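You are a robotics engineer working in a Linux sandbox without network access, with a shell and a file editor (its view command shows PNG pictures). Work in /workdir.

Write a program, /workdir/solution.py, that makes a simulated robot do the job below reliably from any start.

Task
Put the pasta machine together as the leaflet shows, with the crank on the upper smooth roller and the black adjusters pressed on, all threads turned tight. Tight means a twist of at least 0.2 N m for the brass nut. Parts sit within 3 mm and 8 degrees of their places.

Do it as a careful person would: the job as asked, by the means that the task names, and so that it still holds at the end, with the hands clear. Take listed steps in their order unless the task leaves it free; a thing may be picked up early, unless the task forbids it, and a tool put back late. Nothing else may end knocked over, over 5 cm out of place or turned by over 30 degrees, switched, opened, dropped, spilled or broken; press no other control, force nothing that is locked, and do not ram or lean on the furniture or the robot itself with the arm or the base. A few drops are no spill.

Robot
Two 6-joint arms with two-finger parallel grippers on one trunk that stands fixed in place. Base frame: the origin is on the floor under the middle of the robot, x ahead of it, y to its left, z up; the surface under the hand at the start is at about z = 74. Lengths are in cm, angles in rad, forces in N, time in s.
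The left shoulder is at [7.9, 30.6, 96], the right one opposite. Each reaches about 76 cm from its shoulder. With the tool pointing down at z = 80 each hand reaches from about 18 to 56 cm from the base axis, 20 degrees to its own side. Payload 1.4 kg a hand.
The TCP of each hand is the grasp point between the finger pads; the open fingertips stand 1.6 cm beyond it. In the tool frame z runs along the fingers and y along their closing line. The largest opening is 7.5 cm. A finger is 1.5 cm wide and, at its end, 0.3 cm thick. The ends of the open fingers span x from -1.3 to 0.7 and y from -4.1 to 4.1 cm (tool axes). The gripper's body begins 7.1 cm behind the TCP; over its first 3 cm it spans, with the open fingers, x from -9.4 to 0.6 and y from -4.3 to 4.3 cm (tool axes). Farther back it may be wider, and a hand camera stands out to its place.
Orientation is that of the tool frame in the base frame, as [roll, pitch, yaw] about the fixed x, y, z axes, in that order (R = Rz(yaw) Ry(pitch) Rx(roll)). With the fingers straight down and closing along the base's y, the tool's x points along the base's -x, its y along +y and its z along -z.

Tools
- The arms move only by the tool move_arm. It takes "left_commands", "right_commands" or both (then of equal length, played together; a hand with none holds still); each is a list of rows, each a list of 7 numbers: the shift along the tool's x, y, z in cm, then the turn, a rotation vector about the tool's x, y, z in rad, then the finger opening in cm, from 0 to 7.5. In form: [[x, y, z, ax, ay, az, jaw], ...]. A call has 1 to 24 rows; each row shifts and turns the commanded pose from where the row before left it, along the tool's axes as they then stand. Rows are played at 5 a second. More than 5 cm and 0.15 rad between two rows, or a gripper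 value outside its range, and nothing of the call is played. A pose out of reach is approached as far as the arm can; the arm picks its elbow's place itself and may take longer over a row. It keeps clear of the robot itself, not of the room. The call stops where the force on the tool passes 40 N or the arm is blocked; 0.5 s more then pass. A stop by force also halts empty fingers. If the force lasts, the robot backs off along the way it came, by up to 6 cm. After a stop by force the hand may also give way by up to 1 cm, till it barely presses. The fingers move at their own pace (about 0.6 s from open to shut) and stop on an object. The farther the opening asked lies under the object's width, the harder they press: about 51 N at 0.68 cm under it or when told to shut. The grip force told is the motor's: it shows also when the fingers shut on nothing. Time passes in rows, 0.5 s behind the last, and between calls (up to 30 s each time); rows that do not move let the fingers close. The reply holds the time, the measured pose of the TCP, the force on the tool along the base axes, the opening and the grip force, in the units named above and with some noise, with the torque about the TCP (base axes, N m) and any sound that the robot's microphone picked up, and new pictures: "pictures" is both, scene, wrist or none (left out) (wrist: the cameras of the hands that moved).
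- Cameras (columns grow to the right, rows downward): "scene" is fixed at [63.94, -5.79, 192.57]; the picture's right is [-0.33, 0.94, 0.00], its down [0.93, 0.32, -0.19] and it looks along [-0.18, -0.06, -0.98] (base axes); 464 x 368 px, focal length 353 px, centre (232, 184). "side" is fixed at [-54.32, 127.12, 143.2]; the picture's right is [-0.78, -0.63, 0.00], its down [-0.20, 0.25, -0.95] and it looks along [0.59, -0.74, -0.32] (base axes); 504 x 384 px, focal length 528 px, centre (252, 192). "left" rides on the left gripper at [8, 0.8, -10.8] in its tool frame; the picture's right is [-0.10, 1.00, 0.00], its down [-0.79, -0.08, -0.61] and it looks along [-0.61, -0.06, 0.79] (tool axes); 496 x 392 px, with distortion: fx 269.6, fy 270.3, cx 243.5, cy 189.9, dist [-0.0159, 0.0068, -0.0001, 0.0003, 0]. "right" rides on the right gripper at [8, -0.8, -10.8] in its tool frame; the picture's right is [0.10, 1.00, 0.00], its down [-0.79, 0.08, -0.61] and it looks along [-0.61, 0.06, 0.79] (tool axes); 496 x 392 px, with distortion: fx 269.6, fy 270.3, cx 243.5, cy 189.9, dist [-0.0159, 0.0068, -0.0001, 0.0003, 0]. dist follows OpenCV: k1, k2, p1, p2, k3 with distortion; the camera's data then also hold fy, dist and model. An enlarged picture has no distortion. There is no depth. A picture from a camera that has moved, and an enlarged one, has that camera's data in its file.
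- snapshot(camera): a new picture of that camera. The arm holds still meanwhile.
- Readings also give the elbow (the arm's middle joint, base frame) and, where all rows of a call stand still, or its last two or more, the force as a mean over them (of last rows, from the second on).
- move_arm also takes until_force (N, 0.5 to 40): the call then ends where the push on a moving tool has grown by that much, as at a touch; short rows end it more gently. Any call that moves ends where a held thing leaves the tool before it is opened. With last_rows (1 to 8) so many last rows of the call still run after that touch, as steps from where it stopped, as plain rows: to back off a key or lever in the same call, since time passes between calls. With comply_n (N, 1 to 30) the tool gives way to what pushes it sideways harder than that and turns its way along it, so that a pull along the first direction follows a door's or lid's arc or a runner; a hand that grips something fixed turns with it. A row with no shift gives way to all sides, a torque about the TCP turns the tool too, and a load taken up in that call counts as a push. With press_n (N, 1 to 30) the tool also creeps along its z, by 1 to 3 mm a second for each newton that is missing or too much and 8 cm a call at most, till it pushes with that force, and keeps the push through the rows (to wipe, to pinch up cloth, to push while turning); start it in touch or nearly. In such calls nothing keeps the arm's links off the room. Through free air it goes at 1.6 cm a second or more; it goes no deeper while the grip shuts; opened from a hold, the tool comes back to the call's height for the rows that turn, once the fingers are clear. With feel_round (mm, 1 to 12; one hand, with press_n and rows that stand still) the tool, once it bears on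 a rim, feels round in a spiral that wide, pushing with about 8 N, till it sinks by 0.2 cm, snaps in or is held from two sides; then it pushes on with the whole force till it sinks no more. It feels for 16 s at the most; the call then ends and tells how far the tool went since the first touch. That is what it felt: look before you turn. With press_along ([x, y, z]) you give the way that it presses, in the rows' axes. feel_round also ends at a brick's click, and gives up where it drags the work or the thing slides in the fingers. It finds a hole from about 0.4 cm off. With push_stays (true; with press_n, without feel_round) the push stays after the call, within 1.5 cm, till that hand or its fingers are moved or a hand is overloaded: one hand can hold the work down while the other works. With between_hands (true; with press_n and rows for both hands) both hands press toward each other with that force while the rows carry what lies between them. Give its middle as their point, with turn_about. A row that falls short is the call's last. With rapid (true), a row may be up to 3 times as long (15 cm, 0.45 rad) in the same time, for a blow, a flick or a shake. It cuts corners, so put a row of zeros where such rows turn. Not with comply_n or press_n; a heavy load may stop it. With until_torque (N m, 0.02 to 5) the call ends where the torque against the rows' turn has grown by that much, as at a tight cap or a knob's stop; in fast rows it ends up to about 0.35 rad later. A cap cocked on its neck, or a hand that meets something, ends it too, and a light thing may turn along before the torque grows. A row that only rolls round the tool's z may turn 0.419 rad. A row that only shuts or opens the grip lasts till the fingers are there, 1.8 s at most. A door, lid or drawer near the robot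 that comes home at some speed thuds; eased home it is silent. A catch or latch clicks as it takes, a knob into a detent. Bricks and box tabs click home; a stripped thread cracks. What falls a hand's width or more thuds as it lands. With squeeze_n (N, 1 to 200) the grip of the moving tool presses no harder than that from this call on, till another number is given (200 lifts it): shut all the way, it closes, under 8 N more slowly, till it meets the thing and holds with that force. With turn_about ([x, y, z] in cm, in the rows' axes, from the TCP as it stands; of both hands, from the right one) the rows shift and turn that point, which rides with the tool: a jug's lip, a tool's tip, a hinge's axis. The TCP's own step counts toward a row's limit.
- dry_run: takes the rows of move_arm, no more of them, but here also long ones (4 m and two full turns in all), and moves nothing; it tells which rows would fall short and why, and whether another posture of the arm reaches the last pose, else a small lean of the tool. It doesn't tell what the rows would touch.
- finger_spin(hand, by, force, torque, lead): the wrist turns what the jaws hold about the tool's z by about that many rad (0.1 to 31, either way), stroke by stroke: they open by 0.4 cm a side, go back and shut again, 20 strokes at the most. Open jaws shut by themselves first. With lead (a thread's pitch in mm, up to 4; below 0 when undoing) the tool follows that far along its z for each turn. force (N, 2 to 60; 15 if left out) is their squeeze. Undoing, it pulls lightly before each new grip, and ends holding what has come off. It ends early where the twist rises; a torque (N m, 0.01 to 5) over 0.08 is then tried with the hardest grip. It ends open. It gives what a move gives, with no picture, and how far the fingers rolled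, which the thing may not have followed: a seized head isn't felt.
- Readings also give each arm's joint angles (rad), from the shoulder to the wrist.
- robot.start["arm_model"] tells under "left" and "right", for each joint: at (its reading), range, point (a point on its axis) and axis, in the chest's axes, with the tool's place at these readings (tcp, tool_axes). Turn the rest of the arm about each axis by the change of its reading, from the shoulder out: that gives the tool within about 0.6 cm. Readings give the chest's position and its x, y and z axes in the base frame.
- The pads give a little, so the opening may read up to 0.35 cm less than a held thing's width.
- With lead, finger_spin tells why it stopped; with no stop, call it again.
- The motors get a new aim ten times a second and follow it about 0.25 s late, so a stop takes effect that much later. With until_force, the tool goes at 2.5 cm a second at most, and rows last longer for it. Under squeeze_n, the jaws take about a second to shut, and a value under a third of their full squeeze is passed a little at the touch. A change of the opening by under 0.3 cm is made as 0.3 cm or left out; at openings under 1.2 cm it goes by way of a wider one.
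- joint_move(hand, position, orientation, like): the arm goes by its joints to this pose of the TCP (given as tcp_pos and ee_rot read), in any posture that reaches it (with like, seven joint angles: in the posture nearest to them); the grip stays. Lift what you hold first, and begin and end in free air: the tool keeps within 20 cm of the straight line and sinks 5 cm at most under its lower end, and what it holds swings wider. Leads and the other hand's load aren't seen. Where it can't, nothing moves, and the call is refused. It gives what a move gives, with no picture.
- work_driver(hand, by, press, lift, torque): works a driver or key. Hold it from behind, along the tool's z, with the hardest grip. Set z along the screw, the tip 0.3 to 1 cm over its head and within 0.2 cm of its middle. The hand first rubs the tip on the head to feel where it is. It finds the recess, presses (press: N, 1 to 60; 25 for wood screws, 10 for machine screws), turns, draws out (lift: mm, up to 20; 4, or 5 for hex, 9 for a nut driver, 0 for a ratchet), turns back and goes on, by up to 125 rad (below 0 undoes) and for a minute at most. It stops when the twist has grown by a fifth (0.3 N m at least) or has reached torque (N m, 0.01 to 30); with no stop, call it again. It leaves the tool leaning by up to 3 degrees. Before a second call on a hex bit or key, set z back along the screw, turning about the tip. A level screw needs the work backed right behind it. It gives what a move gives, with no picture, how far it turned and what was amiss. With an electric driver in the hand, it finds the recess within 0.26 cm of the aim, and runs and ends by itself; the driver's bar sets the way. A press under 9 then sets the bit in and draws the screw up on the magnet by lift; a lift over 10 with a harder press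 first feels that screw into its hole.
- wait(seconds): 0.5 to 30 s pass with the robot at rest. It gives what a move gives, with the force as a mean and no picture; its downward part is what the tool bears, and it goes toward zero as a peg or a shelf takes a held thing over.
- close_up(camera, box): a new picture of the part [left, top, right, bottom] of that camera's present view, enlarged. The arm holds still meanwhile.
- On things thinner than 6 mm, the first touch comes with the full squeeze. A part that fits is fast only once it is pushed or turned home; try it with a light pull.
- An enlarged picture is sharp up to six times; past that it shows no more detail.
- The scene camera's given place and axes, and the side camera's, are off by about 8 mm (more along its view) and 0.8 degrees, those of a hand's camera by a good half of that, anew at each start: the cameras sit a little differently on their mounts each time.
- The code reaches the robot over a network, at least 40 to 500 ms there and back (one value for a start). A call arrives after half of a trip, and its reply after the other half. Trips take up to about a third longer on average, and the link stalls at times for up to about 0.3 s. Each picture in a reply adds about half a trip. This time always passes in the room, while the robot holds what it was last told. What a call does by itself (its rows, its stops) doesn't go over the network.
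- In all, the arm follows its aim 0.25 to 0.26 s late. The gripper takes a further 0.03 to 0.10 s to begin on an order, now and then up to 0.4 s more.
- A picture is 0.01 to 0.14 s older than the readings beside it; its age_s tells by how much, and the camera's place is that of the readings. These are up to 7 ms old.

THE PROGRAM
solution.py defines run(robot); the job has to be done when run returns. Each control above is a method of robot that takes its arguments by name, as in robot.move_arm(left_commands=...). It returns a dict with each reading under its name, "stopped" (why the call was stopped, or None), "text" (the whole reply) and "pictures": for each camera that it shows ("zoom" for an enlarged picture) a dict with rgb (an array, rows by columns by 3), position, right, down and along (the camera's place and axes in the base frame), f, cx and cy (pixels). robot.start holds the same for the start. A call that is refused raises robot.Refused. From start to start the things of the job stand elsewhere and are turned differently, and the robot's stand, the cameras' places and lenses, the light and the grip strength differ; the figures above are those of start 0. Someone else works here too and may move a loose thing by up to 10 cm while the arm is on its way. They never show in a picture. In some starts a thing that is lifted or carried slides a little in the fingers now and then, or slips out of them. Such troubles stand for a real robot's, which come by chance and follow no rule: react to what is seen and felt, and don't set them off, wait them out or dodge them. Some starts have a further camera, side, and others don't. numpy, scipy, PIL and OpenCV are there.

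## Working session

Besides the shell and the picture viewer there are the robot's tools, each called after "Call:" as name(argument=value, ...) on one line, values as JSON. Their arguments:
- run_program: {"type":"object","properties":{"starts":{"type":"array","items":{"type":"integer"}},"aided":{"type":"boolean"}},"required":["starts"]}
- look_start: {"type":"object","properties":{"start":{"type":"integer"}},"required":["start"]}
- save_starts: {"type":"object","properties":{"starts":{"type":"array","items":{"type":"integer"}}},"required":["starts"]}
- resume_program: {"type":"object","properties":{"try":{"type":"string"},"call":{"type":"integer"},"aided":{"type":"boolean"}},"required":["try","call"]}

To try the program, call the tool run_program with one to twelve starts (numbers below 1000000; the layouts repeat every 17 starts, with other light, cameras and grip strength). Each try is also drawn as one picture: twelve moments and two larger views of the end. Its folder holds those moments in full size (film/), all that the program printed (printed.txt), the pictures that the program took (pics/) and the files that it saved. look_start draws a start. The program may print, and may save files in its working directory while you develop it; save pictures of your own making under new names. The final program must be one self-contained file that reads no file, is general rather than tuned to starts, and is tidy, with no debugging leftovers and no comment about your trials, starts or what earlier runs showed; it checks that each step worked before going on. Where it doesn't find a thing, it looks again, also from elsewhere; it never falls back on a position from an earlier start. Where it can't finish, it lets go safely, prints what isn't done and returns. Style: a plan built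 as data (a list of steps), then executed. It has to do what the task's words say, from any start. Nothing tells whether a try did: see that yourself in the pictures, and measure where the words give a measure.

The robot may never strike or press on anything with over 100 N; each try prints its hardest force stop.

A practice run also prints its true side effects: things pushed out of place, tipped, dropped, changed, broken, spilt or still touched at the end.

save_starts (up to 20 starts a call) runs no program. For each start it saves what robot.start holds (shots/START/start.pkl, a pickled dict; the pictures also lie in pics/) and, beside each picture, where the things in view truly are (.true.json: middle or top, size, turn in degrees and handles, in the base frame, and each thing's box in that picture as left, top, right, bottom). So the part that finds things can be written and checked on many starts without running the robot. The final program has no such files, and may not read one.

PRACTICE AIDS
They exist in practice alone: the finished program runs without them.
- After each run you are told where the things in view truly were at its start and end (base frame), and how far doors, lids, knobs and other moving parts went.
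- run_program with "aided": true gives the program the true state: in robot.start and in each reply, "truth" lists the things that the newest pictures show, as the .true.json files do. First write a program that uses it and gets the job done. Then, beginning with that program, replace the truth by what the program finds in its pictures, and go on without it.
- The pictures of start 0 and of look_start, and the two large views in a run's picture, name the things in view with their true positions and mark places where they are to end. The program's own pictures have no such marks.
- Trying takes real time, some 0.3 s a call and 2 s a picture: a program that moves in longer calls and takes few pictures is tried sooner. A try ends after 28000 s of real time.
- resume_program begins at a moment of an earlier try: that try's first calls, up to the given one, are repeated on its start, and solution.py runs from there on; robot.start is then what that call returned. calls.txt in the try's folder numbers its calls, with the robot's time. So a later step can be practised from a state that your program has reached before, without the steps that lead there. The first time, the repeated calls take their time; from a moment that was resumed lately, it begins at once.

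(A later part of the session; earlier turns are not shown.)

```bash
cd /workdir; cat src/f_find.py src/g_kinds.py src/h_calib.py
```

```text
# ---------------------------------------------------------------- finding things by paint and edges

def stitch(whole, tiles):
    """One large picture from enlarged tiles, each brought to the brightness of the whole."""
    zoom = tiles[0]["f"] / whole["f"]
    size = tuple(int(n * zoom) for n in whole["rgb"].shape[1::-1])
    cx, cy = whole["cx"] * zoom, whole["cy"] * zoom
    grow = np.array([[zoom, 0, (zoom - 1) / 2], [0, zoom, (zoom - 1) / 2]])
    coarse = cv2.warpAffine(whole["rgb"], grow, size, flags=cv2.INTER_CUBIC)
    out = coarse.copy()
    for tile in tiles:
        place = np.array([[1, 0, cx - tile["cx"]], [0, 1, cy - tile["cy"]]])
        under = cv2.warpAffine(coarse, place, tile["rgb"].shape[1::-1], flags=cv2.WARP_INVERSE_MAP)
        gain = np.median((under[::4, ::4] + 1.0) / (tile["rgb"][::4, ::4] + 1.0), axis=(0, 1))
        cv2.warpAffine(np.clip(tile["rgb"] * gain, 0, 255).astype(np.uint8), place, size, out, cv2.INTER_LINEAR, cv2.BORDER_TRANSPARENT)
    return dict(tiles[0], rgb=out, cx=cx, cy=cy)


def add_paints(view, level):
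    """Gives the view one map for each paint, judged against the colour that the table has near each pixel."""
    shrink = max(2.0, view.size[0] / 200)
    small = np.log(cv2.resize(view.rgb, None, fx=1 / shrink, fy=1 / shrink, interpolation=cv2.INTER_AREA).astype(np.float32) + 4)
    hue = small[..., ::2] - small[..., 1:2]
    green = hue[(hue.max(2) < -0.03) & (hue.sum(2) < -0.18) & (small[..., 1] > 3.2)]
    typical = np.median(green, 0) if len(green) > 50 else np.array([-0.2, -0.16])
    weight = cv2.erode((np.linalg.norm(hue - typical, axis=2) < 0.11).astype(np.float32), np.ones((3, 3)))
    sigma = min(40.0, 4.5 * view.scale(view.on_level(view.size / 2, level)) / shrink)
    for _ in range(2):
        overall = (small * weight[..., None]).sum((0, 1)) / max(weight.sum(), 1)
        field = cv2.GaussianBlur((small - overall) * weight[..., None], (0, 0), sigma)
        field = overall + field / (cv2.GaussianBlur(weight, (0, 0), sigma)[..., None] + 1e-3)
        rest = small - field
        weight = ((np.linalg.norm(rest[..., ::2] - rest[..., 1:2], axis=2) < 0.1) & (np.abs(rest[..., 1]) < 0.3)).astype(np.float32)
    r, g, b = (np.log(cv2.GaussianBlur(view.rgb[..., k].astype(np.float32), (0, 0), 1.0) + 4)
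               - cv2.resize(np.ascontiguousarray(field[..., k], np.float32), tuple(view.size)) for k in range(3))
    light, red, blue = (r + g + b) / 3, r - g, b - g
    rise = lambda x, low, high: np.clip((x - low) / (high - low), 0, 1)
    near = lambda x, y, radius: rise(np.hypot(red - x, blue - y), 1.5 * radius, 0.7 * radius)
    neutral = near(0.2, 0.16, 0.13)
    view.paints = np.zeros((7, *light.shape), np.uint8)
    view.paints[TABLE] = 255 * near(0, 0, 0.1)
    view.paints[STEEL] = 255 * neutral * rise(light, -0.25, 0.15)
    view.paints[WHITE] = 255 * neutral * rise(light, 0.35, 0.65)
    view.paints[BLACK] = 255 * near(0.2, 0.18, 0.16) * rise(light, 0.05, -0.3)
    view.paints[BRASS] = 255 * rise(red, 0.1, 0.2) * rise(red, 0.7, 0.55) * rise(blue, -0.05, -0.2)
    view.paints[RED] = 255 * rise(red, 0.55, 0.72)
    view.paints[WOOD] = 255 * near(0.42, 0.04, 0.14)
    return view


def paint_match(view, shape, T, shifts=((0, 0),), blockers=None):
    """Share of the shape's spots that show their paint, for each pixel shift."""
    points, paints = apply(T, shape.spots), shape.paints
    if blockers is not None:
        shown = ~blockers.hidden(view.T[:3, 3], points) & view.inside(view.project(points), 0)
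        points, paints = points[shown], paints[shown]
    x, y = np.moveaxis(np.clip(np.round(view.project(points)[:, None] + shifts), 0, view.size - 1).astype(int), 2, 0)
    return view.paints[paints[:, None], y, x].sum(0) / 255 / max(len(points), 0.5 * len(shape.spots))


class Sighting:
    """A pose at which a picture seems to show a thing of some kind."""

    def __init__(self, kind, T, cov, score):
        self.kind, self.T, self.cov, self.score = kind, T, cov, score
        self.centre = apply(T, kind.shape.centre)


def judge(view, kind, T, cov, others, reaches=(9, 6, 4, 3, 2)):
    """Fits one thing into a view, starting at T, and rates how well edges and paint agree."""
    shape = kind.shape
    middle = apply(T, shape.centre)
    part = view.crop(middle, 1.25 * shape.radius + 1.5, max(14.0, 90 / shape.radius))
    near = [(s, P) for s, P in others if np.linalg.norm(apply(P, s.centre) - middle) < s.radius + shape.radius + 12]
    body = Body(shape, Unknown(T, cov, middle))
    fit([(part, None)], [body] + [Body(s, P, matched=False) for s, P in near], reaches)
    paint = paint_match(part, shape, body.T, blockers=Solids(near))[0]
    shown = body.seen / max(1, len(part.visible(shape, body.T, Solids([(shape, body.T)]))))
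    strain = body.where.offset @ body.where.info @ body.where.offset
    score = body.support * min(1.0, 0.3 + paint) * min(1.0, 0.5 + shown) - 0.002 * strain
    return Sighting(kind, body.T, body.where.cov, score)


def sweep(view, kind, rests, middle, level, reach):
    """The likeliest poses round a point over all headings and ways of resting, best first."""
    shape = kind.shape
    part = view.crop(middle, shape.radius * 1.2 + reach, max(3.0, min(12.0, 40 / shape.radius)))
    scale, found = part.scale(middle), []
    blur = 3 if shape.radius * scale > 30 else 2
    for number, rest in rests:
        count = max(1, round(rest.turns * min(10.0, shape.radius * scale / (1.4 * blur))))
        for yaw in np.arange(count) * rest.turns / count:
            T = turn(EZ, yaw) @ rest.T
            centre = apply(T, shape.centre) + (0, 0, level)
            T = moved(T, part.on_level(part.project(middle), centre[2]) - centre + (0, 0, level))
            edges = shape.contour(apply(inv(T), part.T[:3, 3]))
            edges = edges[np.linspace(0, len(edges) - 1, 90).astype(int)]
            shifts, score = part.slide(*part.normals(apply(T, edges[:, :3]), edges[:, 3:] @ T[:3, :3].T), int(reach * scale) + blur, blur)
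            score = score * (0.2 + paint_match(part, shape, T, shifts))
            k = score.argmax()
            step = part.on_level(part.project(middle) + shifts[k], centre[2]) - part.on_level(part.project(middle), centre[2])
            found.append((score[k], number, yaw, moved(T, step)))
    found.sort(key=lambda item: -item[0])
    kept = []
    for item in found:
        if all(item[1] != other[1] or abs(wrap(item[2] - other[2])) > 0.4 for other in kept) and item[0] > 0.75 * found[0][0]:
            kept.append(item)
    return [(score, number, T) for score, number, _, T in kept]


def search(view, kind, level, others, wanted, allowed, every_rest=False):
    """Up to `wanted` sightings of a kind among the pixels that `allowed` marks."""
    shape = kind.shape
    shrink = max(1.0, view.scale(view.on_level(view.size / 2, level)) / 5)
    small = lambda image: cv2.resize(image, None, fx=1 / shrink, fy=1 / shrink, interpolation=cv2.INTER_AREA)
    grown = lambda mask: cv2.dilate(small(mask.astype(np.uint8) * 255), np.ones((3, 3))) > 0
    paint = small(view.paints[shape.paints[0]]) / 255 * small(allowed.astype(np.uint8))
    paint[grown(view.mask((s, T) for s, T in others if shape.paints[0] in s.paints or s.paints[0] != WOOD))] = 0
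    rests = list(enumerate(kind.rests if every_rest else kind.rests[:1]))
    found = []
    for _ in range(2 * wanted + 8):
        density = cv2.GaussianBlur(paint, (0, 0), 4 * kind.girth)
        y, x = np.unravel_index(density.argmax(), density.shape)
        if density[y, x] < 0.22 or sum(s.score > 0.7 for s in found) >= wanted:
            break
        middle = view.on_level((np.array([x, y]) + 0.5) * shrink, level + apply(kind.rests[0].T, shape.centre)[2])
        around = others + [(shape, s.T) for s in found if s.score > 0.6]
        guesses = [g for g in sweep(view, kind, rests, middle, level, max(1.2, 0.85 * shape.radius))[:2 + len(rests)] if g[0] > 0.3]
        tries = [judge(view, kind, T, kind.rests[n].spread(T, 1.5), around) for _, n, T in guesses]
        best = max(tries, key=lambda s: s.score, default=None)
        if best is not None and kind.rests[0].turns > 4:
            back = nudge(best.T, np.array([0, 0, 0, 0, 0, math.pi]), best.centre)
            best = max(best, judge(view, kind, back, kind.rests[0].spread(back, 1.0), around), key=lambda s: s.score)
        cv2.circle(paint, (int(x), int(y)), round(5 * max(1.5, 0.4 * shape.radius)), 0, -1)
        if best is not None and best.score > 0.4:
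            found.append(best)
            if best.score > 0.6:
                paint[grown(view.mask([(shape, best.T)]))] = 0
    kept = []
    for sighting in sorted(found, key=lambda s: -s.score):
        taken = Solids([(s, T) for s, T in others if s.paints[0] != WOOD] + [(shape, s.T) for s in kept])
        if np.mean(taken.distance(apply(sighting.T, shape.spots)) < 0) < 0.3:
            kept.append(sighting)
    return kept[:wanted]
# ---------------------------------------------------------------- kinds of things and how they rest

class Rest:
    """One way of lying on the table, and how far a thing may depart from it when it lies on a rack."""

    def __init__(self, shape, R=np.eye(4), turns=2 * math.pi, lift=0.0, slack=0.08, tilt=(0.4, 0.4)):
        self.down = shift(z=-apply(R, shape.corners)[:, 2].min()) @ R
        self.T, self.turns, self.slack, self.tilt = moved(self.down, (0, 0, lift)), turns, slack, tilt

    def spread(self, T, sideways, yaw=10.0):
        return spread((sideways, sideways, self.slack), (*self.tilt, yaw), T @ inv(self.T))


class Kind:
    def __init__(self, name, shape, girth, *rests):
        self.name, self.shape, self.girth = name, shape, girth
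        self.rests = [Rest(shape, **rest) for rest in rests]


HALF, QUARTER = math.pi, math.pi / 2
BASE = Kind("base", base_shape(), 3.0, {})
FRAME = Kind("side frame", frame_shape(), 1.0, dict(turns=HALF, lift=0.7, slack=0.3, tilt=(0.7, 1.5)), dict(R=turn(EY, QUARTER), slack=0.5, tilt=(3, 3)))
RIBBED, SMOOTH = (Kind(name + " roller", roller_shape(name == "ribbed"), 1.0, dict(lift=0.8, slack=0.7, tilt=(0.1, 2))) for name in ("ribbed", "smooth"))
BLOCK = Kind("slide block", block_shape(), 0.6, dict(turns=HALF))
BAR = Kind("top bar", bar_shape(), 0.6, dict(lift=0.6, slack=0.7, tilt=(8, 3)))
NUT = Kind("brass nut", nut_shape(), 0.7, dict(turns=0))
GUARD = Kind("gear guard", guard_shape(), 1.2, {})
ADJUSTER = Kind("adjuster", adjuster_shape(), 0.6, dict(R=turn(EY, QUARTER), tilt=(0.4, 6)))
CRANK = Kind("crank", crank_shape(), 0.7, dict(R=turn(EX, QUARTER)))
ROLLER_RACK = Kind("roller rack", roller_rack_shape(), 2.5, dict(turns=HALF))
FRAME_RACK = Kind("frame rack", frame_rack_shape(), 1.0, dict(turns=HALF))
BAR_RACK = Kind("bar rack", bar_rack_shape(), 0.5, dict(turns=HALF))
KIT = {GUARD: 1, FRAME: 2, RIBBED: 2, SMOOTH: 2, BAR: 2, CRANK: 1, BLOCK: 4, NUT: 2, ADJUSTER: 2, ROLLER_RACK: 1, FRAME_RACK: 1, BAR_RACK: 1}
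# ---------------------------------------------------------------- what the readings get wrong

STIFFNESS = np.array([80.0, 80.0, 80.0, 12.0, 10.0, 10.0])
PLAY_TORQUE = np.array([0.25, 0.25, 0.25, 0.08, 0.08, 0.08])


def skew(v):
    return np.cross(np.eye(3), v)


class Calibration:
    """Kalman filter for the machine's pose, the cameras' mounts and each joint's offset, play and flex."""

    SCENE, MACHINE = slice(0, 6), slice(6, 12)
    TERMS = ("offset", "mount", "play", "flex", "drift")
    DRIFT = np.array([0.8, 1.0, 1.0, 1.5, 1.5, 1.5]) * 1e-3

    def __init__(self, level):
        self.machine = shift(z=level)
        self.x = np.zeros(12 + 12 * len(self.TERMS))
        sd = np.zeros(len(self.x))
        sd[self.SCENE] = (0.8, 0.8, 1.6, DEG, DEG, DEG)
        sd[self.MACHINE] = (3, 3, 0.3, 0.05 * DEG, 0.05 * DEG, 6 * DEG)
        self.at = {(hand, term): slice(12 + 6 * (len(self.TERMS) * i + k), 18 + 6 * (len(self.TERMS) * i + k))
                   for i, hand in enumerate(HANDS) for k, term in enumerate(self.TERMS)}
        for hand in HANDS:
            sd[self.at[hand, "offset"]] = 0.025
            sd[self.at[hand, "mount"]] = (0.35, 0.35, 0.45, 0.4 * DEG, 0.4 * DEG, 0.4 * DEG)
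            self.x[self.at[hand, "play"]] = np.array([2.5, 1.5, 1.0, 1.0, 2.0, 1.0]) * 1e-3
            sd[self.at[hand, "play"]] = 1.2e-3
            self.x[self.at[hand, "flex"]] = np.array([0.4, 0.7, 0.5, 3.0, 1.5, 1.5]) * 1e-3
            sd[self.at[hand, "flex"]] = np.array([0.3, 0.3, 0.3, 1.5, 1.5, 1.5]) * 1e-3
            sd[self.at[hand, "drift"]] = self.DRIFT
        self.P = np.diag(sd ** 2)
        self.posture = dict.fromkeys(HANDS, np.zeros(6))

    @property
    def level(self):
        return self.machine[2, 3]

    def error(self, hand, torque):
        """True joint angles less the read ones."""
        term = lambda name: self.x[self.at[hand, name]]
        return term("offset") + term("drift") - term("play") * np.tanh(torque / PLAY_TORQUE) - term("flex") * torque

    def mount(self, hand, stated):
        return nudge(stated, self.x[self.at[hand, "mount"]])

    def scene(self, stated):
        return nudge(stated, self.x[self.SCENE])

    def loosen(self, sideways, degrees):
        """The machine may have moved on the table."""
        self.P[self.MACHINE, self.MACHINE] += spread((sideways, sideways, 0), (0, 0, degrees))

    def move_on(self, hand, q):
        """Errors that belong to one posture fade as the arm leaves it."""
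        keep = math.exp(-np.linalg.norm(q - self.posture[hand]) / 0.8)
        at = self.at[hand, "drift"]
        self.x[at] *= keep
        self.P[at] *= keep
        self.P[:, at] *= keep
        self.P[at, at] += np.diag((1 - keep ** 2) * self.DRIFT ** 2)
        self.posture[hand] = q

    def against_machine(self, camera):
        H = np.zeros((6, len(self.x)))
        H[:, self.MACHINE] = -np.eye(6)
        H[:3, 9:12] = skew(camera[:3, 3] - self.machine[:3, 3])
        return H

    def scene_rows(self, camera):
        """How the camera's pose against the machine depends on the state, and the noise on it."""
        H = self.against_machine(camera)
        H[:, self.SCENE] = np.eye(6)
        return H, spread(0.03, 0.01)

    def hand_rows(self, hand, kin, q, torque, camera):
        H, J = self.against_machine(camera), kin.jacobian(q, camera[:3, 3])
        H[:, self.at[hand, "offset"]] = H[:, self.at[hand, "drift"]] = J
        H[:, self.at[hand, "play"]] = -J * np.tanh(torque / PLAY_TORQUE)
        H[:, self.at[hand, "flex"]] = -J * torque
        H[:, self.at[hand, "mount"]] = np.kron(np.eye(2), kin.forward(q)[:3, :3])
        return H, J @ J.T * 0.4e-3 ** 2 + spread(0.012, 0.04)

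    def expect(self, rows):
        H, noise = rows
        return H @ self.P @ H.T + noise

    def doubt(self, arm):
        """How far off, in cm, the machine may lie from where the arm's camera expects it."""
        S = self.expect(self.hand_rows(arm.hand, arm.kin, arm.q, arm.torque, arm.camera))
        A = np.hstack([-np.eye(3), skew(self.machine[:3, 3] - arm.camera[:3, 3])])
        return math.sqrt(np.linalg.eigvalsh(A @ S @ A.T).max())

    def absorb(self, rows, camera):
        """Takes in the result of a fit whose camera started from expect(rows)."""
        S = self.expect(rows)
        K = np.linalg.solve(S, rows[0] @ self.P).T
        self.x += K @ camera.offset
        self.P -= K @ (S - camera.cov) @ K.T
        self.P = (self.P + self.P.T) / 2
        self.machine = nudge(self.machine, self.x[self.MACHINE])
        self.x[self.MACHINE] = 0
```

```bash
cd /workdir; cat src/i_arm.py
```

```text
# ---------------------------------------------------------------- the arms

FIN_Z = (-4.8, -4.0, -3.0, -2.0, -1.0, 0.0, 1.6)
FIN_BACK = (-8.6, -6.4, -4.9, -3.8, -2.9, -2.0, -0.6)
FIN_THICK = (2.9, 2.4, 1.9, 1.35, 0.85, 0.5, 0.3)
FIN_FRONT, WIDEST = 0.65, 7.5


def finger_balls():
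    """Balls (x, y, z, radius) that fill one finger, with its inner face at y = 0."""
    balls = []
    for z in (1.45, 0.95, 0.35, -0.35, -1.15, -2.05, -3.05, -4.2):
        radius = np.interp(z, FIN_Z, FIN_THICK) / 2
        front, back = FIN_FRONT - radius, np.interp(z, FIN_Z, FIN_BACK) + radius
        balls += [(x, radius, z, radius) for x in np.linspace(back, front, 1 + math.ceil((front - back) / max(0.6, 1.5 * radius)))]
    return np.array(balls)


FINGER = finger_balls()
PALM = np.array([(x, y, -7.2, 1.45) for x in np.linspace(-8.3, -0.6, 5) for y in np.linspace(-3.2, 3.2, 4)]
                + [(-4.4, 0, -10.5, 3.3), (-4.4, 0, -13.5, 3.4), (-4.4, 0, -16.6, 3.9)] + [(x, 0, -12.3, 1.0) for x in (0, 2, 4, 6)])


def hand_shape(opening):
    """The gripper as it hides things from its own camera."""
    s = Shape().block((-9.4, 0.6), (-4.4, 4.4), (-8.3, -6.1))
    levels = (1.7, 0.8, 0.0, -1.0, -2.0, -3.0, -4.0, -6.2)
    for front, rear in zip(levels, levels[1:]):
        for side in (-1, 1):
            across = side * (opening / 2 - 0.08), side * (opening / 2 + np.interp(rear, FIN_Z, FIN_THICK) + 0.1)
            s.block((np.interp(rear, FIN_Z, FIN_BACK), FIN_FRONT + 0.1), across, (rear, front))
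    return s.finish()


class Friction:
    """Learns how far each joint's command has to lead it, from the lead that is left when the joint stops."""

    LOCAL = np.array([1.5, 2.5, 2.5, 2.5, 2.0, 2.0]) * 1e-3

    def __init__(self):
        base, per_load = np.array([6, 9, 8, 19, 15, 14]) * 1e-3, np.array([0, 1.7, 1.6, 4, 4, 0]) * 1e-3
        self.terms = np.stack([base, per_load, *np.zeros((3, 6))], 1)
        self.P = np.array([np.diag(np.square([0.3 * b, 0.3 * p, 0.5 * p, l, l])) for b, p, l in zip(base, per_load, self.LOCAL)])
        self.posture = np.zeros(6)

    @staticmethod
    def features(way, torque):
        return np.stack([way, way * np.abs(torque), torque, way, np.ones(6)], 1)

    def lead(self, way, torque):
        return (self.terms * self.features(way, torque)).sum(1)

    def learn(self, q, way, torque, lead):
        keep = np.ones(5)
        keep[3:] = math.exp(-0.03 - np.linalg.norm(q - self.posture) / 0.6)
        self.posture, self.terms = q, self.terms * keep
        self.P = self.P * np.outer(keep, keep) + np.eye(5) * (1 - keep ** 2) * self.LOCAL[:, None, None] ** 2
        surprise = lead - self.lead(way, torque)
        for j, row in enumerate(self.features(way, torque)):
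            if way[j]:
                pull = self.P[j] @ row
                total = row @ pull + 0.8e-3 ** 2
                total = max(total, surprise[j] ** 2 / 16)
                self.terms[j] += pull * surprise[j] / total
                self.P[j] -= np.outer(pull, pull) / total


class Arm:
    """One arm: where it truly is, and commands that take it to true poses in spite of friction."""

    def __init__(self, robot, hand, calibration):
        self.robot, self.hand, self.calibration = robot, hand, calibration
        self.kin, self.friction = Kinematics(robot.start, hand), Friction()
        self.command = read_pose(robot.start, hand)
        self.lens = robot.start["pictures"][hand]
        self.stated_mount = inv(self.command) @ camera_pose(self.lens)
        self.jaw, self.load, self.adrift = WIDEST, 0.0, True
        self.held, self.hold = None, None
        self.note(robot.start)

    def note(self, reply):
        """Takes in the readings of a reply; pose and joint readings together are steadier than either."""
        q, T = read_joints(reply, self.hand), read_pose(reply, self.hand)
        weights = np.repeat([1 / 0.01, 1 / 1e-3], 3)
        J = self.kin.jacobian(q, T[:3, 3]) * weights[:, None]
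        self.read = q + np.linalg.solve(J.T @ J + np.eye(6) / 0.4e-3 ** 2, J.T @ (weights * offset_of(T, self.kin.forward(q))))
        self.width, self.reply = reply[self.hand + "_grip_width"], reply
        self.aim = self.kin.solve(self.command)[0][0]
        self.torque = self.kin.holding_torque(self.read) + STIFFNESS * (self.aim - self.read)

    @property
    def q(self):
        return self.read + self.calibration.error(self.hand, self.torque)

    @property
    def tool(self):
        return self.kin.forward(self.q)

    @property
    def mount(self):
        return self.calibration.mount(self.hand, self.stated_mount)

    @property
    def camera(self):
        return self.tool @ self.mount

    @property
    def grasp(self):
        """The held thing's pose in the tool frame."""
        return self.mount @ self.hold

    def hand_balls(self, opening):
        right = FINGER + (0, opening / 2, 0, 0)
        return np.vstack([right, right * (1, -1, 1, 1), PALM, (8.5, self.stated_mount[1, 3], -11.8, 1.55)])

    def balls(self, tools, opening):
        """Centres (n, balls, 3) and radii of the balls that fill hand and arm at these tool poses."""
        tools, own = np.reshape(tools, (-1, 4, 4)), self.hand_balls(opening)
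        elbow, wrist, centre = np.moveaxis(self.kin.solve(tools)[2], 1, 0)
        links = [a + s * (b - a) for a, b in ((self.kin.root + 0 * elbow, elbow), (elbow, wrist)) for s in np.linspace(0.2, 1, 5)]
        links = np.stack(links + [(wrist + centre) / 2], 1)
        hand = own[:, :3] @ tools[:, :3, :3].transpose(0, 2, 1) + tools[:, None, :3, 3]
        return np.concatenate([hand, links], 1), np.concatenate([own[:, 3], np.full(links.shape[1], 4.8)])

    def torque_for(self, q, force, point=None):
        """Joint torques with which the hand pushes with this force (N) at a point of the tool frame."""
        at = apply(self.kin.forward(q), (0, 0, 0) if point is None else point)
        return self.kin.jacobian(q, at)[:3].T @ force / 100

    def aims(self, path, force=(0, 0, 0), point=None):
        """Commanded joint angles that make the true ones follow a path, and the way each joint is last driven."""
        stuck, way, aims = self.q, np.zeros(6), []
        for q in path:
            driven = np.abs(q - stuck) > 0.0008
            way = np.where(driven, np.sign(q - stuck), way)
            stuck = np.where(driven, q, stuck)
            own = self.kin.holding_torque(q)
            extra = self.torque_for(q, EZ * self.load) + self.torque_for(q, np.array(force, float), point)
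            lead = self.friction.lead(way, own + extra) + extra / STIFFNESS
            aims.append(stuck - self.calibration.error(self.hand, own + STIFFNESS * lead) + lead)
        return aims, way

    def rows(self, aims):
        """Rows that lead the commanded pose through these joint angles."""
        rows = []
        for q in aims:
            start, goal = self.command, self.kin.forward(np.clip(q, *self.kin.limits.T))
            distance, angle = gap(start, goal)
            count = math.ceil(max(distance / 4.9, angle / 0.147, 1e-6))
            for k in range(count):
                after = between(start, goal, (k + 1) / count)
                step = inv(self.command) @ after
                rows.append([*step[:3, 3].tolist(), *rotvec(step).tolist(), self.jaw])
                self.command = after
        return rows

    def still(self, count):
        return [[0, 0, 0, 0, 0, 0, self.jaw]] * count

    def halted(self, reply):
        """After a stop, or a move that the robot steered itself, the command starts afresh at the read pose."""
        self.command, self.adrift = read_pose(reply, self.hand), True
        self.note(reply)

    def play(self, rows, **options):
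        for first in range(0, len(rows), 24):
            reply = self.robot.move_arm(**{self.hand + "_commands": rows[first:first + 24]}, **options)
            if reply["stopped"]:
                trace("stopped", self.hand, reply["text"][:300])
                self.halted(reply)
                return False
        self.note(reply)
        return True

    def anchor(self):
        """Sets the commanded pose to a known one; needs free air."""
        T = self.command
        reply = self.robot.joint_move(hand=self.hand, position=T[:3, 3].tolist(),
                                      orientation=Rotation.from_matrix(T[:3, :3]).as_euler("xyz").tolist())
        self.adrift = False
        self.note(reply)

    def follow(self, path, free=True, rest=1, force=(0, 0, 0), point=None):
        """Moves along true joint angles; in free air the outcome teaches the friction model."""
        aims, way = self.aims(path, force, point)
        before = self.q
        done = self.play(self.rows(aims) + self.still(rest))
        if done and free and not self.adrift:
            extra = self.torque_for(self.read, EZ * self.load)
            own = self.kin.holding_torque(self.read) + extra
            lead = self.aim - self.read - extra / STIFFNESS
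            record("friction", self.hand, self.read, way, own, lead, self.friction.lead(way, own), self.q - before, path[-1] - self.q, len(path), rest)
            self.friction.learn(self.read, way, own, lead)
        return done

    def line(self, goal, step, start=None):
        start = self.tool if start is None else start
        distance, angle = gap(start, goal)
        count = math.ceil(max(distance, 25 * angle, 0.01) / step)
        shares = np.arange(1, count + 1) / count
        if count > 1:
            shares = np.concatenate([[0.25 / count], shares[:-1], [1 - 0.3 / count, 1]])
        return list(self.kin.solve(np.array([between(start, goal, s) for s in shares]))[0])

    def glide(self, goal, step=1.5, **options):
        return self.follow(self.line(goal, step), **options)

    def miss(self, goal, point=(0, 0, 0)):
        """From a point of the tool frame to where it would be at the goal."""
        return apply(goal, point) - apply(self.tool, point)

    def settle(self, goal, tolerance=0.05, point=(0, 0, 0), tries=5):
        for k in range(tries):
            if np.linalg.norm(self.miss(goal, point)) < tolerance and gap(self.tool, goal)[1] < 0.16 * tolerance:
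                break
            if not self.glide(goal):
                return False
            record("settle", self.hand, k, self.miss(goal, point), gap(self.tool, goal)[1])
        return True

    def grip(self, opening, **options):
        self.jaw = float(np.clip(opening, 0, WIDEST))
        return self.play(self.still(2), **options)
```

```bash
cd /workdir; cat src/j_world.py src/k_motion.py
```

```text
# ---------------------------------------------------------------- what is where

class Trouble(Exception):
    """A step did not work out."""


class Thing:
    """A part or rack: loose on the table, in a hand, or seated at a pose in the machine's frame."""

    def __init__(self, sighting):
        self.kind, self.shape = sighting.kind, sighting.kind.shape
        self.T, self.cov, self.seat = sighting.T, sighting.cov, None

    @property
    def centre(self):
        return apply(self.T, self.shape.centre)


STAND = Shape().block((-20, 14.5), (-42, 42), (0, 91)).finish()


def surface_balls(shape, spacing=1.2):
    """Points over a shape's solids, close enough together for clearance checks."""
    points = []
    for T, half, is_round in shape.solid_list:
        grid = np.stack(np.meshgrid(*(np.linspace(-1, 1, 1 + math.ceil(2 * h / spacing)) for h in half)), -1).reshape(-1, 3)
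        grid = grid[np.abs(grid).max(1) == 1]
        if is_round:
            grid[:, :2] /= np.maximum(1, np.hypot(grid[:, :1], grid[:, 1:2]))
        points.append(apply(T, grid * half))
    return np.vstack(points)


class World:
    """The robot's picture of the table, and the looks that keep it true."""

    def __init__(self, robot):
        self.robot = robot
        self.calibration = Calibration(74.0)
        self.arms = {hand: Arm(robot, hand, self.calibration) for hand in HANDS}
        self.lens = robot.start["pictures"]["scene"]
        self.things, self.fixtures, self.outline = [], [(STAND, np.eye(4))], None
        self.has_machine = False

    @property
    def machine(self):
        return self.calibration.machine

    @property
    def level(self):
        return self.calibration.level

    def other(self, arm):
        return self.arms[HANDS[arm.hand == "left"]]

    def loose(self, kind=None):
        held = [arm.held for arm in self.arms.values()]
        return [t for t in self.things if t.seat is None and t not in held and kind in (None, t.kind)]

    def built(self):
        return [(BASE.shape, self.machine)] * self.has_machine + [(t.shape, self.machine @ t.seat) for t in self.things if t.seat is not None]

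    def placed(self, but=()):
        """Shapes and poses of all that stands on the table."""
        return self.built() + [(t.shape, t.T) for t in self.loose() if t not in but]

    def obstacles(self, but=(), more=()):
        return Solids(self.placed(but) + self.fixtures + list(more))

    # -- pictures

    def expected_view(self, arm=None):
        """A camera's present view, without taking a picture."""
        if arm is None:
            return View(self.lens, self.calibration.scene(camera_pose(self.lens)))
        return View(dict(arm.lens, dist=0), arm.camera)

    def close_up(self, arm, points, border=0.0):
        """An enlarged picture, by a hand's camera or else the scene's, that shows these points."""
        whole = self.expected_view(arm)
        points = np.reshape(points, (-1, 3))
        pixels, pad = whole.project(points), border * whole.scale(points.mean(0))
        low, high = np.clip(pixels.min(0) - pad, 0, whole.size), np.clip(pixels.max(0) + pad, 0, whole.size)
        half = whole.size / 2 * np.clip(((high - low) / whole.size).max(), 1 / 6, 1)
        middle = np.clip((low + high) / 2, half, whole.size - half)
        box = np.round(np.concatenate([middle - half, middle + half])).astype(int).tolist()
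        reply = self.robot.close_up(camera=arm.hand if arm else "scene", box=box)
        if arm and arm.hand + "_tcp_pos" in reply:
            arm.note(reply)
        return View(reply["pictures"]["zoom"], self.expected_view(arm).T)

    def arm_mask(self, view, poses):
        mask = np.zeros(view.size[::-1], np.uint8)
        for arm, T in poses:
            centres, radii = arm.balls(T, arm.width)
            for centre, radius in zip(centres[0], radii):
                if (centre - view.T[:3, 3]) @ view.T[:3, 2] > 3:
                    cv2.circle(mask, view.project(centre).astype(int).tolist(), int((radius + 1.2) * view.scale(centre)), 1, -1)
        return mask > 0

    def work_area(self, view, far=82):
        mask = np.zeros(view.size[::-1], np.uint8)
        corners = [(x, y, self.level) for x, y in ((16, -62), (far, -62), (far, 62), (16, 62))]
        return cv2.fillConvexPoly(mask, view.project(corners).astype(np.int32), 1) > 0

    def overview(self):
        """The work area from the scene camera, put together from enlarged tiles."""
        whole = self.robot.snapshot(camera="scene")["pictures"]["scene"]
        view = self.expected_view()
        tile = (view.size * min(1.0, view.scale(np.array([50, 0, self.level])) / 11)).astype(int)
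        y, x = np.nonzero(self.work_area(view))
        cover = lambda v, n, limit: np.linspace(v.min(), max(v.min(), v.max() - n), math.ceil((np.ptp(v) + 1) / (n - 2))).clip(0, limit - n).astype(int)
        tiles = [self.robot.close_up(camera="scene", box=[int(v) for v in (left, top, left + tile[0], top + tile[1])])["pictures"]["zoom"]
                 for top in cover(y, tile[1], view.size[1]) for left in cover(x[(y >= top) & (y < top + tile[1])], tile[0], view.size[0])]
        return add_paints(View(stitch(whole, tiles), view.T), self.level)

    def table_top(self, view):
        """Marks the pixels of the table that neither the arms nor the leaflet cover; notes the table's outline and the leaflet."""
        scale = view.scale(np.array([50, 0, self.level])) / 4
        small = lambda image: cv2.resize(image.astype(np.uint8), None, fx=0.25, fy=0.25, interpolation=cv2.INTER_AREA)
        disc = lambda cm: cv2.getStructuringElement(cv2.MORPH_ELLIPSE, (2 * round(cm * scale / 2) + 1,) * 2)
        hull = lambda mask: cv2.convexHull(np.argwhere(mask)[:, ::-1] * 4 + 2)
        filled = lambda corners: cv2.fillConvexPoly(np.zeros(view.size[::-1], np.uint8), corners, 1)
        arms = self.arm_mask(view, [(arm, arm.tool) for arm in self.arms.values()])
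        labels, _ = ndimage.label(cv2.erode(small(view.paints[TABLE]), disc(1)) > 200)
        sizes = np.bincount(labels.ravel())[1:]
        corners = hull(np.isin(labels, 1 + np.flatnonzero(sizes > 0.1 * sizes.max())))
        top = cv2.dilate(filled(corners), np.ones((int(14 * scale),) * 2)) > 0
        paper = cv2.morphologyEx(small(view.paints[STEEL] * (top & ~arms)), cv2.MORPH_OPEN, disc(0.5)) > 128
        paper = ndimage.binary_fill_holes(cv2.morphologyEx(paper.astype(np.uint8), cv2.MORPH_CLOSE, disc(1)))
        labels, count = ndimage.label(cv2.morphologyEx(paper.astype(np.uint8), cv2.MORPH_OPEN, disc(5)))
        beyond = ~small(self.work_area(view, 78)).astype(bool) | (ndimage.binary_erosion(np.ones_like(paper), iterations=3) == 0)
        sheet = np.isin(labels, [k for k in range(1, count + 1) if beyond[labels == k].any()])
        if self.outline is None:
            self.outline = view.on_level(corners[:, 0], self.level)[:, :2].astype(np.float32)
        if sheet.any():
            top &= cv2.dilate(filled(hull(sheet)), np.ones((int(4 * scale),) * 2)) == 0
            self.fixtures[1:] = [leaflet_at(view.on_level(hull(sheet)[:, 0], self.level))]
        return top & ~arms & self.work_area(view)

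    def survey(self):
        """Looks over the whole table for the machine and for all loose things."""
        view = self.overview()
        allowed = self.table_top(view)
        if not (self.has_machine and self.sight_machine(None, view)):
            self.find_machine(view, allowed)
        known, others = self.loose(), self.built()
        self.things = [t for t in self.things if t not in known]
        for kind, count in KIT.items():
            count -= sum(t.kind is kind for t in self.things)
            found = search(view, kind, self.level, others, count, allowed) if count else []
            things = [Thing(sighting) for sighting in found]
            for thing in things:
                thing.cov = thing.cov + spread((0.35, 0.35, 0.05), (0, 0, 1))
            unseen = [t for t in known if t.kind is kind and not allowed[tuple(np.clip(view.project(t.centre), 0, view.size - 1).astype(int)[::-1])]]
            things += unseen[:count - len(things)]
            trace("survey", kind.name, [(s.centre.round(1).tolist(), round(heading(s.T) / DEG), round(s.score, 2)) for s in found])
            self.things += things
            others += [(t.shape, t.T) for t in things]

    def find_machine(self, view, allowed):
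        found = search(view, BASE, self.level, [], 1, allowed)
        if not found:
            raise Trouble("the machine's base is not in sight")
        self.calibration.machine = pose((*found[0].T[:2, 3], self.level), rot(EZ * heading(found[0].T)))
        self.calibration.loosen(3, 6)
        self.has_machine = True
        self.sight_machine(None, view)

    def riders(self, arm, camera):
        """The hand and what it holds, as bodies that ride with its camera."""
        bodies = [Body(hand_shape(arm.width), inv(arm.mount), camera, matched=False)]
        return bodies + ([Body(arm.held.shape, arm.hold, camera, matched=False)] if arm.held else [])

    def sight_machine(self, arm, view):
        """Fits the machine into a picture and corrects the calibration by it; tells whether it was seen well."""
        calibration = self.calibration
        if arm:
            calibration.move_on(arm.hand, arm.q)
            view.T = arm.camera
            rows = calibration.hand_rows(arm.hand, arm.kin, arm.q, arm.torque, view.T)
        else:
            rows = calibration.scene_rows(view.T)
        camera = Unknown(view.T, calibration.expect(rows))
        marks = [Body(shape, T, matched=shape in LANDMARKS) for shape, T in self.built()]
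        hiding = [Body(t.shape, t.T, matched=False) for t in self.loose() if t.shape.radius > 6] + (self.riders(arm, camera) if arm else [])
        support, seen = align(view, camera, marks, hiding, apply(self.machine, (0, 0, 4)))
        strain = camera.offset @ camera.info @ camera.offset
        trace("sight", arm and arm.hand, "support %.2f seen %d strain %.1f" % (support, seen, strain), camera.offset[:3], camera.offset[3:] / DEG)
        record("sight", arm and (arm.hand, arm.read, arm.torque), inv(self.machine) @ camera.T, camera.cov, support)
        good = support > 0.6 and seen > 80 and strain < 80
        if good:
            calibration.absorb(rows, camera)
        view.T = self.expected_view(arm).T
        return good


LANDMARKS = (BASE.shape, FRAME.shape)


def leaflet_at(outline):
    """The leaflet as a board that leans back from the near edge of its outline on the table's plane."""
    sides = [(a, b) for a, b in zip(outline, np.roll(outline, -1, 0)) if abs(b[1] - a[1]) > 2 * abs(b[0] - a[0])]
    weigh = lambda side: abs(side[1][1] - side[0][1]) * (max(side[0][0], side[1][0]) < outline[:, 0].min() + 10)
    a, b = sorted(max(sides, key=weigh), key=lambda p: p[1]) if sides else (outline[0], outline[0] + EY)
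    T = pose(a, rot(EZ * math.atan2(a[0] - b[0], b[1] - a[1])))
    local = apply(inv(T), outline)
    near = local[local[:, 0] < 8]
    board = Shape().block((0, 6), (near[:, 1].min() - 3, near[:, 1].max() + 3), (-3, 32)).finish()
    return board, T @ shift(local[:, 0].min() - 1) @ turn(EY, 20 * DEG)


def align(view, camera, marks, hiding, middle):
    """Moves a camera till known bodies lie on its picture, searching as widely as the camera is uncertain."""
    across = view.T[:3, :2].T @ np.hstack([-np.eye(3), skew(middle - view.T[:3, 3])])
    doubt = math.sqrt(np.linalg.eigvalsh(across @ camera.cov @ across.T).max()) * view.scale(middle)
    starts = [view.T]
    if doubt > 4:
        blur, ranked = int(np.clip(doubt / 5, 3, 6)), []
        roll = math.sqrt(view.T[:3, 2] @ camera.cov[3:, 3:] @ view.T[:3, 2])
        blockers, stated = Solids((b.shape, b.T) for b in marks + hiding), view.T
        sets = [(b, view.visible(b.shape, b.T, blockers, 120)) for b in marks if b.matched]
        points = np.vstack([apply(b.T, e[:, :3]) for b, e in sets])
        directions = np.vstack([e[:, 3:] @ b.T[:3, :3].T for b, e in sets])
        for angle in np.linspace(-2.5, 2.5, 1 + 2 * round(roll / DEG)) * roll * (roll > 0.5 * DEG) if len(points) else ():
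            view.T = nudge(stated, np.concatenate([[0, 0, 0], unit(middle - stated[:3, 3]) * angle]))
            shifts, score = view.slide(*view.normals(points, directions), int(min(3.5 * doubt + 4, 30 * blur)), blur)
            pixel = view.project(middle)
            swing = np.cross(unit(view.rays(pixel + shifts[score.argmax()])), unit(view.rays(pixel)))
            ranked.append((score.max(), nudge(view.T, np.concatenate([[0, 0, 0], swing]))))
        starts = [T for _, T in sorted(ranked, key=lambda item: -item[0])[:3]] + [stated] * int(doubt < 10)
    outcomes = [(0.0, 0, camera.prior, camera.cov)]
    for T in starts:
        view.T = camera.T = T
        fit([(view, camera)], marks + hiding, (12, 8, 6, 4, 3, 3, 2) if doubt > 2 else (7, 5, 4, 3, 2))
        seen = sum(b.seen for b in marks)
        outcomes.append((sum(b.support * b.seen for b in marks) / max(seen, 1), seen, camera.T, camera.cov))
        if outcomes[-1][0] > 0.82:
            break
    support, seen, camera.T, camera.cov = max(outcomes, key=lambda outcome: outcome[0])
    return support, seen
# ---------------------------------------------------------------- moving about without touching anything

def clearance(world, arm, tools, opening, solids, carried=None):
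    """For each tool pose the least distance from arm, hand and carried points to table, things and the other arm."""
    tools = np.reshape(tools, (-1, 4, 4))
    centres, radii = arm.balls(tools, opening)
    if carried is not None:
        centres = np.concatenate([centres, carried @ tools[:, :3, :3].transpose(0, 2, 1) + tools[:, None, :3, 3]], 1)
        radii = np.concatenate([radii, np.full(len(carried), 0.3)])
    room = np.minimum(centres[..., 2] - world.level, SIDE_LIMIT - np.abs(centres[..., 1])) - radii
    small = radii < 2
    for chosen, within in ((small, 4.5), (~small, 8.0)):
        points = centres[:, chosen].reshape(-1, 3)
        distance = solids.distance(points, within).reshape(len(tools), -1) - radii[chosen]
        room[:, chosen] = np.minimum(room[:, chosen], distance)
    return room.min(1)


SIDE_LIMIT = 64.0


def arm_room(world, arm, tools):
    other = world.other(arm)
    mine, radii = arm.balls(tools, arm.width)
    theirs, sizes = other.balls(other.tool, other.width)
    a, b = radii > 1.1, sizes > 1.1
    apart = np.linalg.norm(mine[:, a, None] - theirs[0, b], axis=3) - radii[a, None] - sizes[b]
    return apart.min((1, 2))


def joint_path(arm, corners, pace=1.0):
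    """Joint angles row by row along straight pieces, gentle at both ends."""
    dense = np.vstack([np.linspace(a, b, 12, endpoint=False) for a, b in zip(corners, corners[1:])] + [corners[-1]])
    poses = [arm.kin.forward(q) for q in dense]
    rows = np.cumsum([0] + [max(d / 3.6, a / 0.125, 1e-9) for d, a in map(gap, poses, poses[1:])]) / pace
    ease = np.array([0.25, 0.85])
    marks = np.concatenate([ease, np.linspace(0.85, rows[-1] - 0.85, math.ceil(rows[-1] - 1.7) + 1)[1:-1], rows[-1] - ease[::-1], rows[-1:]]) \
        if rows[-1] > 2.2 else rows[-1] * np.array([0.15, 0.5, 0.85, 1])
    return np.stack([np.interp(marks, rows, column) for column in dense.T], 1)


def route(world, arm, goal, opening):
    """Corners in joint space of a way to the goal that keeps clear of everything, or None."""
    start, end = arm.q, arm.kin.solve(goal)[0][0]
    solids = world.obstacles()
    carried = apply(arm.grasp, surface_balls(arm.held.shape, 2.0)) if arm.held else None
    room = lambda tools: np.minimum(clearance(world, arm, tools, opening, solids, carried), arm_room(world, arm, tools) - 2)
    ends = np.array([arm.tool, goal])
    slack = room(ends) - 0.25

    def raised(q, height):
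        T = arm.kin.forward(q)
        straight, margin, _ = arm.kin.solve(moved(T, (0, 0, height)))
        return straight[0] if margin[0] > 0.05 else q - np.eye(6)[1] * height / max(30.0, np.linalg.norm(T[:2, 3] - arm.kin.root[:2]))

    def is_clear(a, b):
        count = 2 + int(np.abs(b - a) @ (50, 50, 40, 25, 20, 10) / 2.0)
        tools = np.array([arm.kin.forward(q) for q in np.linspace(a, b, min(count, 45))])
        away = np.linalg.norm(tools[:, None, :3, 3] - ends[:, :3, 3], axis=2)
        return (room(tools) >= np.minimum(2.0, (slack + 0.12 * away).min(1))).all()

    heights, known = (0, 4, 8, 13, 19, 26), {}
    for up, down in sorted(((u, d) for u in heights for d in heights), key=sum):
        corners = [start, raised(start, up), raised(end, down), end]
        for key, a, b in ((("up", up), *corners[:2]), (("down", down), *corners[2:]), ((up, down), *corners[1:3])):
            if key not in known:
                known[key] = key in (("up", 0), ("down", 0)) or is_clear(a, b)
            if not known[key]:
                break
        else:
            return corners
    return None


def travel(world, arm, goal, opening=None, rest=1):
    """Takes the hand to a pose through free air; the other arm makes way if it has to."""
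    opening = arm.jaw if opening is None else opening
    wide = arm.width if arm.held else max(opening, arm.width)
    corners = route(world, arm, goal, wide)
    if corners is None and not is_parked(world.other(arm)):
        park(world, world.other(arm))
        corners = route(world, arm, goal, wide)
    if corners is None:
        raise Trouble(f"the {arm.hand} arm finds no free way")
    arm.jaw = float(min(opening, WIDEST))
    if not arm.follow(joint_path(arm, corners), rest=rest):
        raise Trouble(f"the {arm.hand} arm was stopped on its way")
    if arm.adrift:
        arm.anchor()


def parking_poses(arm):
    """Poses with the hand drawn in high beside its shoulder."""
    outward = -arm.kin.side
    return [tool_pose(arm.kin.root + (radius * math.cos(a), outward * radius * math.sin(a), 4), outward * a, 0.1)
            for a, radius in ((0.2, 18), (0.7, 18), (-0.5, 18), (-1.0, 16), (-1.45, 15))]


def is_parked(arm):
    return gap(arm.tool, parking_poses(arm)[0])[0] < 3


def park(world, arm):
    if not is_parked(arm):
        corners = route(world, arm, parking_poses(arm)[0], arm.width)
        if corners is None or not arm.follow(joint_path(arm, corners)):
            raise Trouble(f"the {arm.hand} arm cannot draw back")


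def clear_the_view(world, choice=0):
    """Parks both arms where they hide least of the table from the scene camera."""
    view = world.expected_view()
    area = world.work_area(view) & ~world.work_area(view, 22)
    for arm in world.arms.values():
        poses = parking_poses(arm)
        hidden = [(world.arm_mask(view, [(arm, T)]) & area).sum() + 30 * k for k, T in enumerate(poses)]
        travel(world, arm, poses[np.argsort(hidden)[choice % len(poses)]])


def viewing_poses(world, arm, target, count, near=20, far=36):
    """Random tool poses, well clear of everything, from which the hand's camera sees the target."""
    random = np.random.default_rng(count + len(world.things))
    sight, tools = arm.mount[:3, :3] @ unit((0, -0.3, 1)), []
    towards = math.atan2(*(target - arm.kin.root)[1::-1])
    for _ in range(count):
        R = tool_pose((0, 0, 0), towards + random.uniform(-1.7, 1.7), random.uniform(-0.7, 0.9), random.uniform(-0.7, 0.7))[:3, :3]
        if (R @ sight)[2] < -0.5:
            tools.append(pose(target - random.uniform(near, far) * R @ sight - R @ arm.mount[:3, 3], R))
    tools = np.array(tools)
    q, margin, _ = arm.kin.solve(tools)
    tools = tools[(margin > 0.15) & (np.abs(q[:, 4] - QUARTER) < 1.0) & (tools[:, 2, 3] > world.level + 14)]
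    return tools[np.minimum(clearance(world, arm, tools, arm.width, world.obstacles()), arm_room(world, arm, tools) - 3) > 2.9] if len(tools) else tools


def look_at_machine(world, arm):
    view = world.close_up(arm, apply(world.machine, BASE.shape.corners), 1.0 + 3 * world.calibration.doubt(arm))
    return world.sight_machine(arm, view)


def calibrate(world, arm, looks):
    """Looks at the machine from the poses that tell most about the arm's errors."""
    calibration = world.calibration
    park(world, world.other(arm))
    tools = list(viewing_poses(world, arm, apply(world.machine, (-1.8, 0, 3)), 500))
    good = 0
    for _ in range(2 * looks):
        def worth(T):
            q = arm.kin.solve(T)[0][0]
            rows = calibration.hand_rows(arm.hand, arm.kin, q, arm.kin.holding_torque(q), T @ arm.mount)
            return np.linalg.slogdet(calibration.expect(rows) + spread(0.05, 0.1))[1] - 0.5 * np.abs(q - arm.q).max()
        if good == looks or not tools:
            break
        travel(world, arm, tools.pop(int(np.argmax([worth(T) for T in tools]))), rest=2)
        good += look_at_machine(world, arm)
    if good < looks - 1:
        raise Trouble(f"the {arm.hand} hand's camera does not make out the machine")
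```

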